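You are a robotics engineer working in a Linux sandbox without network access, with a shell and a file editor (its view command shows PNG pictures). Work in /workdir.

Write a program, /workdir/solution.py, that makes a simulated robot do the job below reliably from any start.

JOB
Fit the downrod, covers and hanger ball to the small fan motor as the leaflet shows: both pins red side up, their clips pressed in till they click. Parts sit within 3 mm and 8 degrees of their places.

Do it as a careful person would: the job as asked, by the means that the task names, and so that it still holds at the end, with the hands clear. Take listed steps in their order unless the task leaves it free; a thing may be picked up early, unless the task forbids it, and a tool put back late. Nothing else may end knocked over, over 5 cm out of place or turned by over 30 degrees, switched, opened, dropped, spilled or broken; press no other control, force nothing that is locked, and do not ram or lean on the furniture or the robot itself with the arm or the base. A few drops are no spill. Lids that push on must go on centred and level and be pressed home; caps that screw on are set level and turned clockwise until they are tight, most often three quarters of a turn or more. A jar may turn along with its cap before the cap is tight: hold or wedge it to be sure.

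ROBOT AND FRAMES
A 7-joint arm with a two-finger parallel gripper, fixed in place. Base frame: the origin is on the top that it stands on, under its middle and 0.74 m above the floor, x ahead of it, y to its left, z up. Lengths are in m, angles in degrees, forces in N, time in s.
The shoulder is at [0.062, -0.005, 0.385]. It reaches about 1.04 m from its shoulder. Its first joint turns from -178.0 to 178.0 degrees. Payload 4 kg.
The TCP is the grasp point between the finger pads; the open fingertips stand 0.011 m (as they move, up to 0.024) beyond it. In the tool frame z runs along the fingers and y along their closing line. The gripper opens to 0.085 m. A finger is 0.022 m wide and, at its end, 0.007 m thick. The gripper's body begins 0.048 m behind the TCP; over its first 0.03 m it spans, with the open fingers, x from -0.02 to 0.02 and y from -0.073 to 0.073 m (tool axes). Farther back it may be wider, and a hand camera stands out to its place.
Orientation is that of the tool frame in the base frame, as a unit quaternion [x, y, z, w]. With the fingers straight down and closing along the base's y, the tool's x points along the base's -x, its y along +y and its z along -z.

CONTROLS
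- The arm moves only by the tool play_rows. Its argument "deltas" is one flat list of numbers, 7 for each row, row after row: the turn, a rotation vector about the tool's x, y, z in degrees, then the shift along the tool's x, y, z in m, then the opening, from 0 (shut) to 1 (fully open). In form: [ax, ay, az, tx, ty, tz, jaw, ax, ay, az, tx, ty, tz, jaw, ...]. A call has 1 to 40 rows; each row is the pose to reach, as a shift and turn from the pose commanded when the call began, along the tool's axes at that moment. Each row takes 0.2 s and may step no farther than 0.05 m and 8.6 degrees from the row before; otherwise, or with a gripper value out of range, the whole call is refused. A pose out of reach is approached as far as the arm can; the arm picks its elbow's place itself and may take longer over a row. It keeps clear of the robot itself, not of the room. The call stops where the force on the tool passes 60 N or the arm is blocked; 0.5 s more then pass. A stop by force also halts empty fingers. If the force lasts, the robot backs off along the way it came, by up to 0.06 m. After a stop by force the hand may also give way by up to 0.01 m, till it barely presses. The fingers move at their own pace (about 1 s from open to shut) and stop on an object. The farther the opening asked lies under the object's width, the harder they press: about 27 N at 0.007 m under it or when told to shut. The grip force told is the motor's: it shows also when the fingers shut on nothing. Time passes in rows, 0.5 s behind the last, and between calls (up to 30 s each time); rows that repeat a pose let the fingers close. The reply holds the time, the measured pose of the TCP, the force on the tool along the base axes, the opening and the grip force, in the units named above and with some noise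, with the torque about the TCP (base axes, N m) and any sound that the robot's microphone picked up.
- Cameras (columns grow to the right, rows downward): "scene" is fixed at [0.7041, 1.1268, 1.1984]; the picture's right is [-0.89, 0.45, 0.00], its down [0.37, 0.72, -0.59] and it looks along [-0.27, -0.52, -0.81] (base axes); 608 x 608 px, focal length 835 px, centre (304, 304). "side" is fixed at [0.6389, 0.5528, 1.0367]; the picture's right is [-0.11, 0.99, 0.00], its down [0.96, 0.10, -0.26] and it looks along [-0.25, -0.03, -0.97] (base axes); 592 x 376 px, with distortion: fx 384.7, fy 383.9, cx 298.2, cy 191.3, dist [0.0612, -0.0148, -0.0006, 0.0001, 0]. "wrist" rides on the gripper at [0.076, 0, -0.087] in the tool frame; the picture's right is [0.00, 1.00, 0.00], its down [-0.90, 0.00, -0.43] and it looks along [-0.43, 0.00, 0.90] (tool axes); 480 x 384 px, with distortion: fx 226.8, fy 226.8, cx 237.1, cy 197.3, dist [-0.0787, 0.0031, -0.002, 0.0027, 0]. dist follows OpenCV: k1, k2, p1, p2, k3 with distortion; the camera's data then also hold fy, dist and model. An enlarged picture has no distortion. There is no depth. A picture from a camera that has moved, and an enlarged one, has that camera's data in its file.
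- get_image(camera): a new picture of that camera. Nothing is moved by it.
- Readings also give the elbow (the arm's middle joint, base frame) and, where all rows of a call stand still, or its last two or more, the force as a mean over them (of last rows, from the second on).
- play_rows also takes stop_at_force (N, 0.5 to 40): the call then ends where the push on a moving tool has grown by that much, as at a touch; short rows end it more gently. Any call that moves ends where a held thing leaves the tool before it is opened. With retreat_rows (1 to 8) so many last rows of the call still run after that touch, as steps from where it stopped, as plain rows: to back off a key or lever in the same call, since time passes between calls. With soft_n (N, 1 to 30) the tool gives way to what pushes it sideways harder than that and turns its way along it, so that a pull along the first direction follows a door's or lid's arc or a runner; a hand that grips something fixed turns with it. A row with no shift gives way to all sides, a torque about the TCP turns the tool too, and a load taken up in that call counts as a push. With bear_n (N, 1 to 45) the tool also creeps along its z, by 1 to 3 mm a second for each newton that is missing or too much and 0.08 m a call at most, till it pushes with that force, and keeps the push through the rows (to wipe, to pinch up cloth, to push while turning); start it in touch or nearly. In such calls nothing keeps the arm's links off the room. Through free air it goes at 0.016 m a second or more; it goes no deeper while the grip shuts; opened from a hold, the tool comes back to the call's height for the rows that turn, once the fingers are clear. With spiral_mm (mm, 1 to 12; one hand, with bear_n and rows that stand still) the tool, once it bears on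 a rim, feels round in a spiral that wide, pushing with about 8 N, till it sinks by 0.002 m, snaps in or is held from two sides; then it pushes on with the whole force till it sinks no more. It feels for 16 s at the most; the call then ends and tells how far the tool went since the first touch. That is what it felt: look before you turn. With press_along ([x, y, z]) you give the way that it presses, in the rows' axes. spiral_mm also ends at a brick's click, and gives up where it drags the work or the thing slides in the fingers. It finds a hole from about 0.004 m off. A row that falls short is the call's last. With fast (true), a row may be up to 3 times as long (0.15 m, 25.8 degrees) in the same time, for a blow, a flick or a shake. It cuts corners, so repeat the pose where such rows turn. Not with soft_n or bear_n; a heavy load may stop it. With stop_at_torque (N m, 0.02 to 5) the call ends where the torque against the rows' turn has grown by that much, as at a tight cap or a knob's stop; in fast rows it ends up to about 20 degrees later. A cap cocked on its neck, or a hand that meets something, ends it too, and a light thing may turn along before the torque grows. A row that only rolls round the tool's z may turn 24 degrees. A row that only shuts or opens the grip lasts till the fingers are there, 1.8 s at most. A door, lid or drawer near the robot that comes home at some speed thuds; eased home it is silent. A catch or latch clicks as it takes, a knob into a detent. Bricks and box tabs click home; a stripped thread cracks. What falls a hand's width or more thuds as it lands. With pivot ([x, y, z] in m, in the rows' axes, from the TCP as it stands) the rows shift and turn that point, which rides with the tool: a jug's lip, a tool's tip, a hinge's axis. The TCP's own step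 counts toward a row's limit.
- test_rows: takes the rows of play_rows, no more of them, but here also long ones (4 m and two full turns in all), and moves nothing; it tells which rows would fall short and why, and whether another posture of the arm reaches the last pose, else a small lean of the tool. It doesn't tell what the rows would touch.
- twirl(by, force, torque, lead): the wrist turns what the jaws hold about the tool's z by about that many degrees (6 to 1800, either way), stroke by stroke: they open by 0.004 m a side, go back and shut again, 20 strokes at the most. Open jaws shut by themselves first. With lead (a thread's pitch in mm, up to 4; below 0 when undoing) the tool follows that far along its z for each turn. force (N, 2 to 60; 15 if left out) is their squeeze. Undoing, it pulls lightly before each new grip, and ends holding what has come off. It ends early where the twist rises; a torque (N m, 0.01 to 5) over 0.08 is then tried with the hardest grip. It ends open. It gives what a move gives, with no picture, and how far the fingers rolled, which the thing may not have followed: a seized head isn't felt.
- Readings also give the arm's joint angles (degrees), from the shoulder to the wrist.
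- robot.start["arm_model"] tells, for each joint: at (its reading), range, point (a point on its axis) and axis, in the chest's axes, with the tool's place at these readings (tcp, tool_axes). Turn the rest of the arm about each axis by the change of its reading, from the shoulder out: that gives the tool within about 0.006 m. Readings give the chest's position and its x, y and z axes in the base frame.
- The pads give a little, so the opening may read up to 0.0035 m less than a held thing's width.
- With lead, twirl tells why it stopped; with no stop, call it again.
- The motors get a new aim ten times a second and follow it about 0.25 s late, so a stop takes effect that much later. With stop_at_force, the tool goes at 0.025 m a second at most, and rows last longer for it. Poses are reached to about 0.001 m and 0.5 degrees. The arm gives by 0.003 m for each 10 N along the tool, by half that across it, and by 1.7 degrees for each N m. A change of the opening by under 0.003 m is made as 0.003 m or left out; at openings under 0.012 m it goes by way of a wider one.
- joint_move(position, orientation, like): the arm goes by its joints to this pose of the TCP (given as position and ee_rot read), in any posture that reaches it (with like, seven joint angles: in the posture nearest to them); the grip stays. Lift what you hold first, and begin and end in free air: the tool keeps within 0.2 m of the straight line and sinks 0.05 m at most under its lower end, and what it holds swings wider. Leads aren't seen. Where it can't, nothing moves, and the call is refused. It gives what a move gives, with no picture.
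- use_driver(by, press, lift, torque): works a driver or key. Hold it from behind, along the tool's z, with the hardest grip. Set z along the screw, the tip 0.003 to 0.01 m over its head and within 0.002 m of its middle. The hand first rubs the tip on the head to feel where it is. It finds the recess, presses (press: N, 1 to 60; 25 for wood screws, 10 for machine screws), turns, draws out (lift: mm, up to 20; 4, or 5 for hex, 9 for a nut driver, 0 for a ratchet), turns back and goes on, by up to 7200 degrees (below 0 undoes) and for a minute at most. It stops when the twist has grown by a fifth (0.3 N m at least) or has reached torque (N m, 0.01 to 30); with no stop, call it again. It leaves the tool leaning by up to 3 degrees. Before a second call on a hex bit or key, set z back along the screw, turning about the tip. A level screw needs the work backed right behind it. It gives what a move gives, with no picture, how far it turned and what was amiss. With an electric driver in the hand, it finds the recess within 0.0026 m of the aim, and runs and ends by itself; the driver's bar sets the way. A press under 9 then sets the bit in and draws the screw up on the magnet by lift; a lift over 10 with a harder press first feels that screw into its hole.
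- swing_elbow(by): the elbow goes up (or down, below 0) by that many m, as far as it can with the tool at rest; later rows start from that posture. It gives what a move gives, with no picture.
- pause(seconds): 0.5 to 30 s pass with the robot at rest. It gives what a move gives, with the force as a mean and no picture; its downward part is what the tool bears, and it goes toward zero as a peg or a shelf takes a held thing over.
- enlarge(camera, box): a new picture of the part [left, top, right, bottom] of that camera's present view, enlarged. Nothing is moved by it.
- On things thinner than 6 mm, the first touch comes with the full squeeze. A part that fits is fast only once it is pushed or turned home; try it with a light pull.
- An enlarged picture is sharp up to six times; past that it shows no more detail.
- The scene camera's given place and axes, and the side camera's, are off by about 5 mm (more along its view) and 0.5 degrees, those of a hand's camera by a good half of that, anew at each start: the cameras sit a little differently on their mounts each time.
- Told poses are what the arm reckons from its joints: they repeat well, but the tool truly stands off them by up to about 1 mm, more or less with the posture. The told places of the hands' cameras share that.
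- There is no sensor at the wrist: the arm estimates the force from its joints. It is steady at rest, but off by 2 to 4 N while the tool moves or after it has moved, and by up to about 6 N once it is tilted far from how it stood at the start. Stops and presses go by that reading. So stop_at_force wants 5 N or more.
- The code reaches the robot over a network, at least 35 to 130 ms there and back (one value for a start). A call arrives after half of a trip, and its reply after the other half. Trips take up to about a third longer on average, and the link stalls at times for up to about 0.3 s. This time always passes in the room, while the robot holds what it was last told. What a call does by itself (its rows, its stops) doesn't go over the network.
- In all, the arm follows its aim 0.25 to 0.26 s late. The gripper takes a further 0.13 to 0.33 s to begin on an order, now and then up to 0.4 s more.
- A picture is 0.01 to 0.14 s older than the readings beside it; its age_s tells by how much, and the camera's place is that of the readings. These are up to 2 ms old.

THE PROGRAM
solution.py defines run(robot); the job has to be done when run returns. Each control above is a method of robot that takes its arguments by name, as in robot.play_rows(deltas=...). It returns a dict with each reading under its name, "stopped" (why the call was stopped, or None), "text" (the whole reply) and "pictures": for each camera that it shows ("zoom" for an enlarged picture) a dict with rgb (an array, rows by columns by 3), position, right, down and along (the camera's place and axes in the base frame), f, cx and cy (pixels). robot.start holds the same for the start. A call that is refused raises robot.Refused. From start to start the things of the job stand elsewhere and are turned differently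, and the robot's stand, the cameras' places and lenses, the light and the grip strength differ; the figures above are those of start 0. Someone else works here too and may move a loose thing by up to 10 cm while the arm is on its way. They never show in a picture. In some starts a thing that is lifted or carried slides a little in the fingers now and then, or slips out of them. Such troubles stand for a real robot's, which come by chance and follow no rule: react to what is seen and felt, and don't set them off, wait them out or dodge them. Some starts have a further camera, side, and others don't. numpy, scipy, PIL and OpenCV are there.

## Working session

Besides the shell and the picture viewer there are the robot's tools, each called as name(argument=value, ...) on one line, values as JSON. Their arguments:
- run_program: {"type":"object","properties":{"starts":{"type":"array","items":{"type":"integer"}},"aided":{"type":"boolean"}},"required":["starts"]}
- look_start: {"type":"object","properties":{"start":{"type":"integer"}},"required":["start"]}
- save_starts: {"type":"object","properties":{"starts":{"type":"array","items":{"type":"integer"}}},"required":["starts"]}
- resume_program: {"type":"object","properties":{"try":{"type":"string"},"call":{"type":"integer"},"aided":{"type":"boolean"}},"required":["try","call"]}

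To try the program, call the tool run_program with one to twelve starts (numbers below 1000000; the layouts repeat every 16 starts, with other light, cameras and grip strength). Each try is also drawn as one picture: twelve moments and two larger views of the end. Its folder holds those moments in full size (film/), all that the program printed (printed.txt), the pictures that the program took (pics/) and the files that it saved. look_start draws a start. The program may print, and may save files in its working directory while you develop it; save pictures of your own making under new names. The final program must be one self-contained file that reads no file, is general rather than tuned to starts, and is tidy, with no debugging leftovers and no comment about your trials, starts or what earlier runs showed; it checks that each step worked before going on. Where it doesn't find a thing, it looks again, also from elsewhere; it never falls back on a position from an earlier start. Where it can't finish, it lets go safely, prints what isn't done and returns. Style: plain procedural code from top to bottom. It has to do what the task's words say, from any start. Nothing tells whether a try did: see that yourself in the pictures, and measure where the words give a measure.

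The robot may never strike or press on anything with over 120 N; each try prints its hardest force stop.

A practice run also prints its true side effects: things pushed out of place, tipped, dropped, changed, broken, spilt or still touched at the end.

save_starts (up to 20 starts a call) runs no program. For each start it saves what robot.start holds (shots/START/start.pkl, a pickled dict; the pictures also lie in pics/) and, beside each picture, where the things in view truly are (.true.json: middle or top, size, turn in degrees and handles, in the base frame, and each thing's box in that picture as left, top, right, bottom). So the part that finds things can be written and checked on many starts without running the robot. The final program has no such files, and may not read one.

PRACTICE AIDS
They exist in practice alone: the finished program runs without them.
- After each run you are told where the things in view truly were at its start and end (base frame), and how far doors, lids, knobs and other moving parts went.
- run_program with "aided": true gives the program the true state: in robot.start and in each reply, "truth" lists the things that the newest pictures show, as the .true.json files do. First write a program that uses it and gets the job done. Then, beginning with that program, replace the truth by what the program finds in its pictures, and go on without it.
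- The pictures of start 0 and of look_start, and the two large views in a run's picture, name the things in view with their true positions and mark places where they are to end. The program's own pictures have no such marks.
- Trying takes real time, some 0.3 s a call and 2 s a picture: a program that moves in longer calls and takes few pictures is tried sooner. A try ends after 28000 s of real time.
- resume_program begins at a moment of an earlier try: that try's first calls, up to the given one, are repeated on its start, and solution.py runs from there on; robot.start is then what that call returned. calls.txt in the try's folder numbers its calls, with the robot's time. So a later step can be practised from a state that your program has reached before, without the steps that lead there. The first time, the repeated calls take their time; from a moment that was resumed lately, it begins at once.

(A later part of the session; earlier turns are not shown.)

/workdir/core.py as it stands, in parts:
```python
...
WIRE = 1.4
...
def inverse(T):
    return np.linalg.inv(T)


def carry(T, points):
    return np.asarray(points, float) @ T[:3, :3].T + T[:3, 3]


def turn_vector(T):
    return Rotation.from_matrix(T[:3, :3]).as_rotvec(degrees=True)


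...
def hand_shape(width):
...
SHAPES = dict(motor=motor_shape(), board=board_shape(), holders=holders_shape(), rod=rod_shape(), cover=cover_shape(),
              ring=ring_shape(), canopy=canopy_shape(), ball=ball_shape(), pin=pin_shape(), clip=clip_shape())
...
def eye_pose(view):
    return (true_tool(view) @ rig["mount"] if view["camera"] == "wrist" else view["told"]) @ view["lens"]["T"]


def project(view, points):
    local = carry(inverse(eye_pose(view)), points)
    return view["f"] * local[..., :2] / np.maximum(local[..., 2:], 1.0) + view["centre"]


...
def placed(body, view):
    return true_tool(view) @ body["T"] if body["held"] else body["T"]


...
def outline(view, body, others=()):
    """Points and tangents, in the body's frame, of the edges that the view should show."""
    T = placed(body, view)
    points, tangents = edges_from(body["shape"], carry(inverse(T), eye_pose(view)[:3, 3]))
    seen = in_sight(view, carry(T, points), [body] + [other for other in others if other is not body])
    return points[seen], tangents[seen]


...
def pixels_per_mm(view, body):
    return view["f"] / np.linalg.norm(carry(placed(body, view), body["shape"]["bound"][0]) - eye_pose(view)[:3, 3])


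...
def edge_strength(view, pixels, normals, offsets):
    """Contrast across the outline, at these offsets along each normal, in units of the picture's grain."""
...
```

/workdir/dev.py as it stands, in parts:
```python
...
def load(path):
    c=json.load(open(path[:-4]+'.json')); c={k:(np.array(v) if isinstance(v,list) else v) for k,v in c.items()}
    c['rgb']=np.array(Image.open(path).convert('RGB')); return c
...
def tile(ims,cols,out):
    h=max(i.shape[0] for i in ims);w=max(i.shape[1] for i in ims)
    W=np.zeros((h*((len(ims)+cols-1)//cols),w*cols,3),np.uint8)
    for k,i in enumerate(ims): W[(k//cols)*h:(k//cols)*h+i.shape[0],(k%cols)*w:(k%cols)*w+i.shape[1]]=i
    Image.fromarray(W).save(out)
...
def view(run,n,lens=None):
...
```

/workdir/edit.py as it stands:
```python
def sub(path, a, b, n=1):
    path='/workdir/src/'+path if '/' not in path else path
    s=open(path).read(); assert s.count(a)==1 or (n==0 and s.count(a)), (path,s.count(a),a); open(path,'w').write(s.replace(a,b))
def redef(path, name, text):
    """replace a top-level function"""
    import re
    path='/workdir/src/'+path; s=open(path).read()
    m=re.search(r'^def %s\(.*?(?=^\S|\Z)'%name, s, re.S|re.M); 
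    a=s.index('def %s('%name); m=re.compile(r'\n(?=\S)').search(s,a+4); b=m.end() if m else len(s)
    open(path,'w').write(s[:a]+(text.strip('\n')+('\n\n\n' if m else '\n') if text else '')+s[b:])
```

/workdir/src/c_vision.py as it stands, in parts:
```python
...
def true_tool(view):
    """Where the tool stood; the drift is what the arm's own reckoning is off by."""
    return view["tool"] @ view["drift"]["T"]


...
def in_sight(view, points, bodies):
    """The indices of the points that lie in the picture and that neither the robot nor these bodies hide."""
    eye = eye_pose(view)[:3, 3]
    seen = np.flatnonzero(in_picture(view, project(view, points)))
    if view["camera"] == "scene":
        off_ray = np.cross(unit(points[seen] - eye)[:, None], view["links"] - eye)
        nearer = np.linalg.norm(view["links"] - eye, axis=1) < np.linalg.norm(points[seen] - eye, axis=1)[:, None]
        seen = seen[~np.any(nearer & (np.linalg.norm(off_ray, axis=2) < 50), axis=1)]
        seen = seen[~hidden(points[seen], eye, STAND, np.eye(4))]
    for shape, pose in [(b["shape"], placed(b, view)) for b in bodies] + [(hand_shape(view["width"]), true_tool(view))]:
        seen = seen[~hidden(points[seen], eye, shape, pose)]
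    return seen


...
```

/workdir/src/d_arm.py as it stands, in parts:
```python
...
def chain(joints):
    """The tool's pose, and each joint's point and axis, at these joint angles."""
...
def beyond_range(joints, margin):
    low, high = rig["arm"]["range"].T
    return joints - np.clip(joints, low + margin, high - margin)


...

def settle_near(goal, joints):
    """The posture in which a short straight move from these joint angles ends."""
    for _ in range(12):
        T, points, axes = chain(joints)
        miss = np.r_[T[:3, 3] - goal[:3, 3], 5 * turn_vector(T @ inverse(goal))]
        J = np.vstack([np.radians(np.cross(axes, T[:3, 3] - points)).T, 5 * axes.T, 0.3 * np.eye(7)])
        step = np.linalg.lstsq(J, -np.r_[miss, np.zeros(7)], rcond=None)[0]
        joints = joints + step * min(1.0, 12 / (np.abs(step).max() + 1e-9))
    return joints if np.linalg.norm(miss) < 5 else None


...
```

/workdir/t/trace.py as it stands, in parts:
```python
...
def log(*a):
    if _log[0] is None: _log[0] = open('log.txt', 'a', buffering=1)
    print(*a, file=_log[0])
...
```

View /workdir/v/a.png

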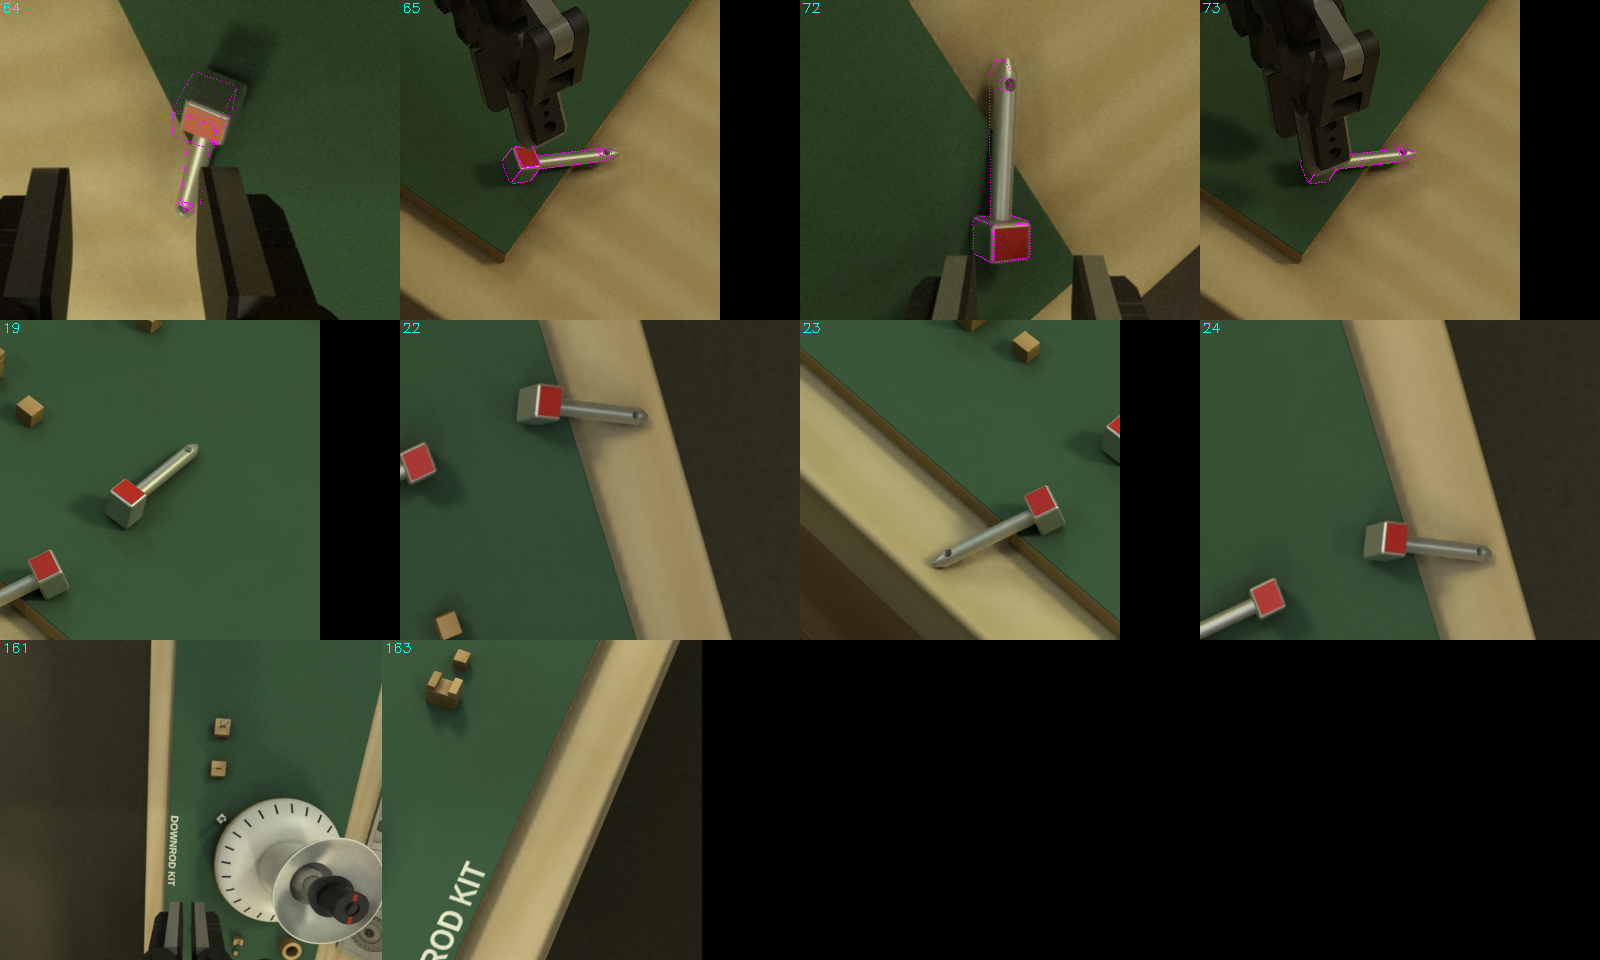

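```bash
cd /workdir
cat > t/cap.py <<'E'
from dev import *
import sys,glob
def loop_end(view, body):
    points = carry(placed(body, view), body["shape"]["lines"][:, :3])
    pixels = project(view, points)
    end = pixels[:, 1].argmin()
    scale = view["f"] / carry(inverse(eye_pose(view)), points[end])[2]
    a = np.linspace(-1.3, 1.3, 9)
    normals = np.c_[np.sin(a), -np.cos(a)]
    shifts = np.array(list(product(np.arange(-0.6, 0.61, 0.1), np.arange(-3, 3, 0.1))))
    spots = (pixels[end] + scale * (shifts[:, None] + WIRE / 2 * normals)).reshape(-1, 2)
    s = edge_strength(view, spots, np.tile(normals, (len(shifts), 1)), np.zeros(1)).reshape(len(shifts), -1)
    score = np.log(s + 0.5).mean(axis=1)
    k=score.argmax(); far=np.abs(shifts[:,1]-shifts[k,1])>0.6
    return shifts[k], score[k], score[far].max()
for run in sys.argv[1:]:
    out=[];last=None
    for f in sorted(glob.glob(f'runs/{run}/view*.pkl')):
        d=pickle.load(open(f,'rb')); h=[k for k,(T,hh) in d['things'].items() if hh and 'clip' in k]
        if not h or d['camera']!='wrist': continue
        if h[0]!=last: out.append('\n  '+h[0]); cnt=0; last=h[0]
        cnt+=1
        if cnt>7: continue
        v=view(run,int(f[-7:-4])); b=dict(T=d['things'][h[0]][0],held=True,shape=SHAPES['clip'])
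        s,a,c=loop_end(v,b); out.append('%d:%+.1f,%+.1f(%.1f/%.1f)'%(v['id'],*s,a,c))
    print(run,' '.join(out))
E
python3 -m t.cap 016_start112 016_start113 016_start114 016_start119 016_start122 016_start124 016_start125 016_start126
```

```text
016_start112 
  lower clip 81:-0.1,+1.5(3.5/3.2) 83:+0.6,+0.5(3.8/3.4) 85:-0.6,+1.3(3.6/3.2) 87:-0.6,+1.9(3.5/3.5) 89:+0.4,+0.2(3.6/3.4) 91:+0.4,+0.0(3.8/2.4) 93:+0.5,+0.5(2.3/2.2)
016_start113 
  lower clip 69:-0.1,-1.3(2.8/2.0) 71:-0.2,-0.5(2.9/2.5) 73:-0.1,+0.7(2.5/2.4) 75:-0.1,-0.1(2.4/2.4) 77:-0.1,+0.7(2.5/2.4) 79:+0.1,+0.7(2.4/2.3) 81:-0.0,+0.2(2.5/2.4)
016_start114 
  lower clip 75:+0.4,+0.8(1.9/1.0) 77:+0.6,-2.9(2.5/2.1) 79:-0.0,+1.3(2.6/1.2) 81:-0.1,+1.3(2.6/1.9) 83:-0.1,+1.4(2.4/2.3) 85:-0.1,+1.4(2.7/1.6) 87:-0.1,-3.0(2.2/2.1)
016_start119 
  lower clip 79:-0.0,+0.8(2.1/1.7) 81:-0.1,-2.7(3.1/2.5) 83:-0.0,+2.2(2.9/1.6) 85:-0.0,+1.5(3.0/2.6) 87:-0.0,+1.5(3.1/2.9) 89:-0.0,+1.5(2.7/1.7) 91:+0.1,+1.8(1.8/0.9) 
  upper clip 187:-0.6,-1.7(2.6/2.1) 189:+0.3,-0.7(2.8/2.0) 191:-0.0,-2.2(2.6/2.4) 193:-0.1,+0.4(2.7/2.6) 195:-0.1,-3.0(2.8/2.5) 197:-0.5,+2.4(3.0/2.4) 199:-0.0,+0.8(2.2/2.1)
016_start122 
  lower clip 89:-0.0,-0.2(2.0/1.7) 91:-0.0,-0.1(2.7/1.9) 93:-0.0,+1.1(3.0/1.6) 95:-0.0,+0.9(2.9/2.7) 97:-0.1,-0.5(3.0/2.0) 99:-0.1,+2.9(1.1/0.9) 101:-0.0,-1.5(2.3/0.9) 
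  upper clip 208:+0.6,-0.3(2.4/1.6) 210:-0.2,+0.5(2.5/1.7) 212:-0.0,-2.4(2.6/2.3) 214:-0.3,-0.7(2.6/2.4) 216:-0.6,-0.7(2.5/2.1) 218:+0.5,+2.8(2.4/2.2) 220:+0.3,+1.5(1.9/1.6)
016_start124 
  lower clip 91:-0.1,+1.8(2.3/1.5) 93:-0.0,+1.4(2.7/1.3) 95:+0.1,+1.4(3.0/2.3) 97:+0.1,+1.1(2.9/2.7) 99:+0.1,+1.4(2.8/2.7) 101:-0.0,+2.8(1.4/1.4) 103:+0.4,-0.6(2.3/2.2) 
  upper clip 224:-0.1,-1.8(1.9/1.0) 226:-0.1,-0.9(3.1/1.9) 228:-0.0,+0.4(2.6/2.4) 230:-0.1,-0.9(2.3/2.1) 232:-0.0,-3.0(2.5/2.1) 234:-0.6,+1.9(2.4/2.0) 236:-0.6,+2.0(1.8/1.6)
016_start125 
  lower clip 69:+0.3,+0.2(2.3/1.4) 71:-0.5,-2.3(2.1/2.1) 73:-0.0,+0.6(2.7/1.2) 75:-0.0,+1.2(2.7/2.2) 77:-0.0,+1.2(2.9/2.4) 79:-0.0,+1.3(2.8/1.7) 81:+0.1,+1.4(1.4/0.6) 
  upper clip 188:+0.6,-2.1(2.4/2.2) 190:+0.1,+0.3(2.4/1.6) 192:-0.6,-2.8(2.5/2.2) 194:-0.6,-1.4(2.4/2.4) 196:-0.4,-0.3(2.6/2.2) 198:-0.5,+2.6(2.7/2.1) 200:-0.2,-0.1(2.6/1.8)
016_start126 
  lower clip 71:-0.3,+0.4(2.1/1.7) 73:-0.0,+0.3(3.2/2.7) 75:-0.1,-0.8(3.3/2.9) 77:-0.2,-0.6(3.3/2.9) 79:-0.3,+0.2(3.5/2.8) 81:-0.1,-0.5(3.5/2.8) 83:-0.1,-0.9(3.5/2.8)
```

```bash
cd /workdir; cat > t/crop.py <<'E'
# crop.py name half_mm scale_to  run:id ... : crops round the part's point with and without outline
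from dev import *
import sys
name=sys.argv[1].replace('_',' '); point=np.array(eval(sys.argv[2]),float); half=float(sys.argv[3]); top=[];bot=[]
for a in sys.argv[4:]:
    run,n=a.split(':'); v=view(run if '_' in run else '016_start'+run,int(n)); B={k:dict(T=T,held=h,shape=SHAPES[k.split()[-1]]) for k,(T,h) in v['things'].items()}
    b=B[name]; c=project(v,carry(placed(b,v),point)); r=half*pixels_per_mm(v,b); s=100/r
    M=np.array([[s,0,100-s*c[0]],[0,s,100-s*c[1]]]); im=cv2.warpAffine(v['rgb'],M,(200,200),flags=cv2.INTER_CUBIC); top.append(im.copy())
    P,_=outline(v,b,list(B.values()))
    for u in project(v,carry(placed(b,v),P)):
        x,y=(M@[*u,1]).round().astype(int)
        if 0<=x<200 and 0<=y<200: im[y,x]=(255,0,255)
    cv2.putText(im,a,(2,12),0,.45,(0,255,255)); bot.append(im)
tile(top+bot,len(top),'v/a.png'); print('ok')
E
rm -f v/a.png; python3 -m t.crop lower_clip "(0,0,30)" 12 113:69 113:77 114:75 114:81 125:73 125:77 126:73 && cp v/a.png v/b.png && python3 -m t.crop lower_clip "(0,3,20)" 24 113:68 113:70 114:76 114:82 125:70 125:78 122:96 && python3 -c "
from PIL import Image; import numpy as np
L=[np.array(Image.open('v/%s.png'%k)) for k in 'ba'];Image.fromarray(np.vstack(L)).save('v/a.png')"
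```

```text
ok
ok
```

View /workdir/v/a.png

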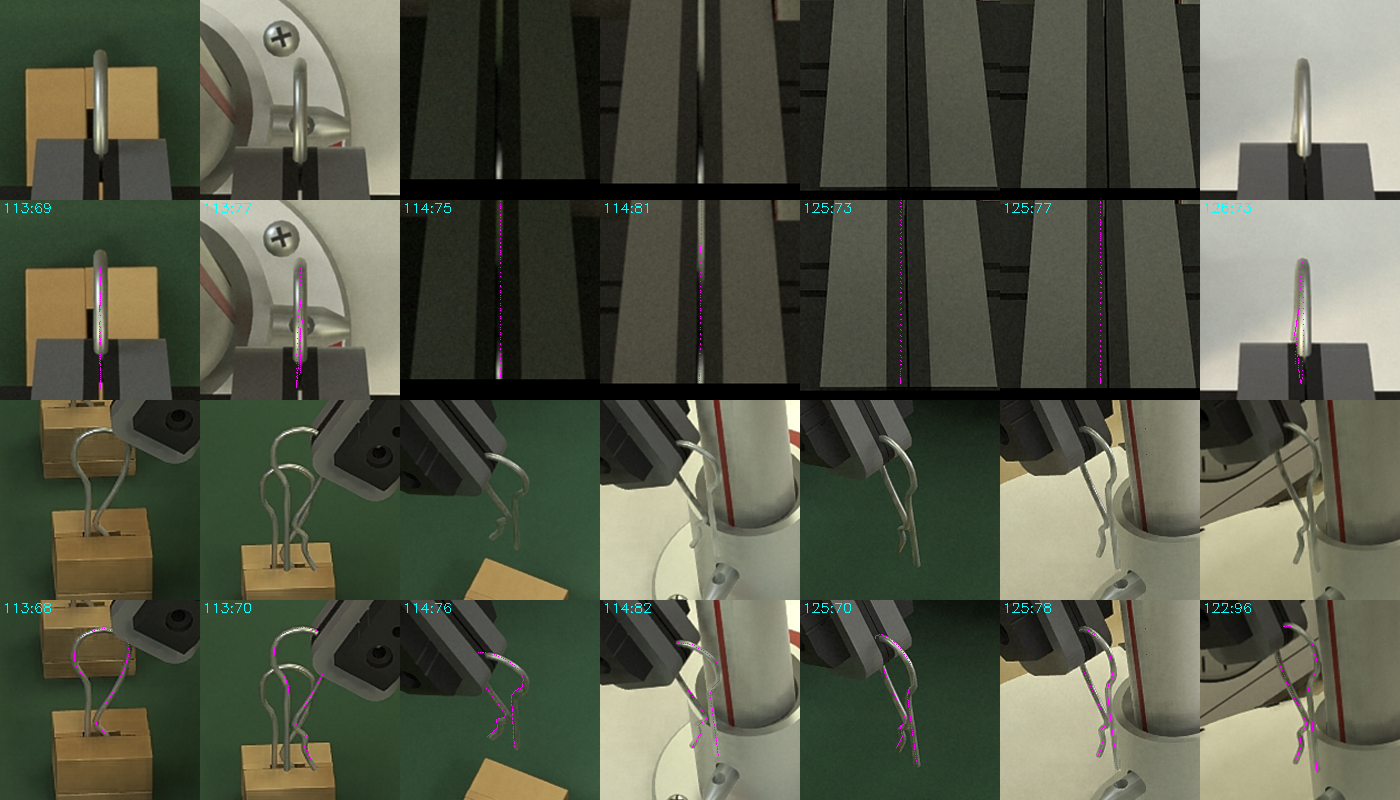

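```bash
cd /workdir; rm -rf src_016; cp -r src src_016; cat edit.py; cat > /tmp/e1.py <<'E'
import sys; sys.path.insert(0,'/workdir')
from edit import *
c='c_vision'
sub('src/c_vision.py','''    for shape, pose in [(b["shape"], placed(b, view)) for b in bodies] + [(hand_shape(view["width"]), true_tool(view))]:''',
'''    hand = hand_shape(view["width"] if view["width"] > 3 else -2)   # nothing is made out through a mere slit
    for shape, pose in [(b["shape"], placed(b, view)) for b in bodies] + [(hand, true_tool(view))]:''')
redef('src/d_arm.py','settle_near','''def settle_near(goal, joints):
    """The posture in which a short straight move from these joint angles ends."""
    for _ in range(14):
        T, points, axes = chain(joints)
        miss, over = np.r_[T[:3, 3] - goal[:3, 3], 5 * turn_vector(T @ inverse(goal))], beyond_range(joints, 4)
        J = np.vstack([np.radians(np.cross(axes, T[:3, 3] - points)).T, 5 * axes.T, np.diag(over != 0), 0.3 * np.eye(7)])
        step = np.linalg.lstsq(J, -np.r_[miss, over, np.zeros(7)], rcond=None)[0]
        joints = joints + step * min(1.0, 12 / (np.abs(step).max() + 1e-9))
    return joints if np.linalg.norm(miss) < 5 else None
''')
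E
python3 /tmp/e1.py; cat t/mock.py | cut -c1-250
```

```text
def sub(path, a, b, n=1):
    path='/workdir/src/'+path if '/' not in path else path
    s=open(path).read(); assert s.count(a)==1 or (n==0 and s.count(a)), (path,s.count(a),a); open(path,'w').write(s.replace(a,b))
def redef(path, name, text):
    """replace a top-level function"""
    import re
    path='/workdir/src/'+path; s=open(path).read()
    m=re.search(r'^def %s\(.*?(?=^\S|\Z)'%name, s, re.S|re.M); 
    a=s.index('def %s('%name); m=re.compile(r'\n(?=\S)').search(s,a+4); b=m.end() if m else len(s)
    open(path,'w').write(s[:a]+(text.strip('\n')+('\n\n\n' if m else '\n') if text else '')+s[b:])
# kinematic dry run of the whole job on true layouts: perfect vision, joint_move always follows `like`
import sys,time,core
from dev import *
class Mock:
    class Refused(Exception): pass
    def reply(s,T,q,w=None):
        s.T,s.q=T,q
        return {'position':T[:3,3]/1000,'ee_rot':Rotation.from_matrix(T[:3,:3]).as_quat(),'width':s.w/1000,'joint angles':q,'force':[0,0,0],'stopped':None,'heard':'snap'}
    def joint_move(s,position,like,orientation):
        T=shift(np.array(position)*1000); T[:3,:3]=Rotation.from_quat(orientation).as_matrix(); q=np.array(like)
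        P=[chain(x)[0] for x in np.linspace(s.q,q,12)]
        s.notes.append((max(p[2,3] for p in P),max(p[2,2] for p in P),np.abs(q-s.q).max(),held(),np.round(q).astype(int)))
        return s.reply(T,q)
    def play_rows(s,deltas,**k):
        T0,q=s.T,s.q
        for r in np.reshape(deltas,(-1,7)):
            T=T0@shift(r[3:6]*1000)@turn(r[:3]); q2=settle_near(T,q)
            if q2 is None or beyond_range(q2,-0.5).any(): s.bad.append((s.step,None if q2 is None else np.round(q2).astype(int)))
            q=q if q2 is None else q2
        s.w=max(r[6]*85,s.hold)
        return s.reply(T,q)
    def pause(s,seconds): return s.reply(s.T,s.q)
core.observe=lambda *a,**k: True
_pick=core.pick
def pick(name,way):
    m=rig['robot']; m.hold=way['width']; return _pick(name,way)
core.pick=pick
def click_home(name): push(name,0,5); things[name]['clicked']=True
core.click_home=click_home
for n in map(int,sys.argv[1:]):
    world(n); m=Mock(); m.T,m.q,m.w,m.hold,m.notes,m.bad=rig['tool'],rig['joints'],85,0,[],[]; rig['robot']=m
    for a,b in (('pin 1','lower pin'),('pin 2','upper pin'),('clip 1','lower clip'),('clip 2','upper clip')): things[b]=things.pop(a)
    t=time.process_time(); print('layout',n)
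    try:
        m.step='over'; over(-230,-50)
        for name in SEATS:
            m.step=name; m.notes=[]; fit_part(name)
            for z,up,dq,h,q in m.notes:
                if up>-0.35 or dq>200 or (h and z>400): print('   ',name,'held' if h else 'free','z %.0f up %.2f dq %.0f'%(z,up,dq),q)
    except Trouble as e: print('   FAILED',name,e)
    seen=set(); print('   bad',[b for b in m.bad if not (b[0] in seen or seen.add(b[0]))],'cpu %.0f'%(time.process_time()-t),flush=True)Traceback (most recent call last):
  File "/tmp/e1.py", line 7, in <module>
    redef('src/d_arm.py','settle_near','''def settle_near(goal, joints):
    ~~~~~^^^^^^^^^^^^^^^^^^^^^^^^^^^^^^^^^^^^^^^^^^^^^^^^^^^^^^^^^^^^^^^
        """The posture in which a short straight move from these joint angles ends."""
        ^^^^^^^^^^^^^^^^^^^^^^^^^^^^^^^^^^^^^^^^^^^^^^^^^^^^^^^^^^^^^^^^^^^^^^^^^^^^^^
    ...<6 lines>...
        return joints if np.linalg.norm(miss) < 5 else None
        ^^^^^^^^^^^^^^^^^^^^^^^^^^^^^^^^^^^^^^^^^^^^^^^^^^^
    ''')
    ^^^^
  File "/workdir/edit.py", line 7, in redef
    path='/workdir/src/'+path; s=open(path).read()
                                 ~~~~^^^^^^
FileNotFoundError: [Errno 2] No such file or directory: '/workdir/src/src/d_arm.py'
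```

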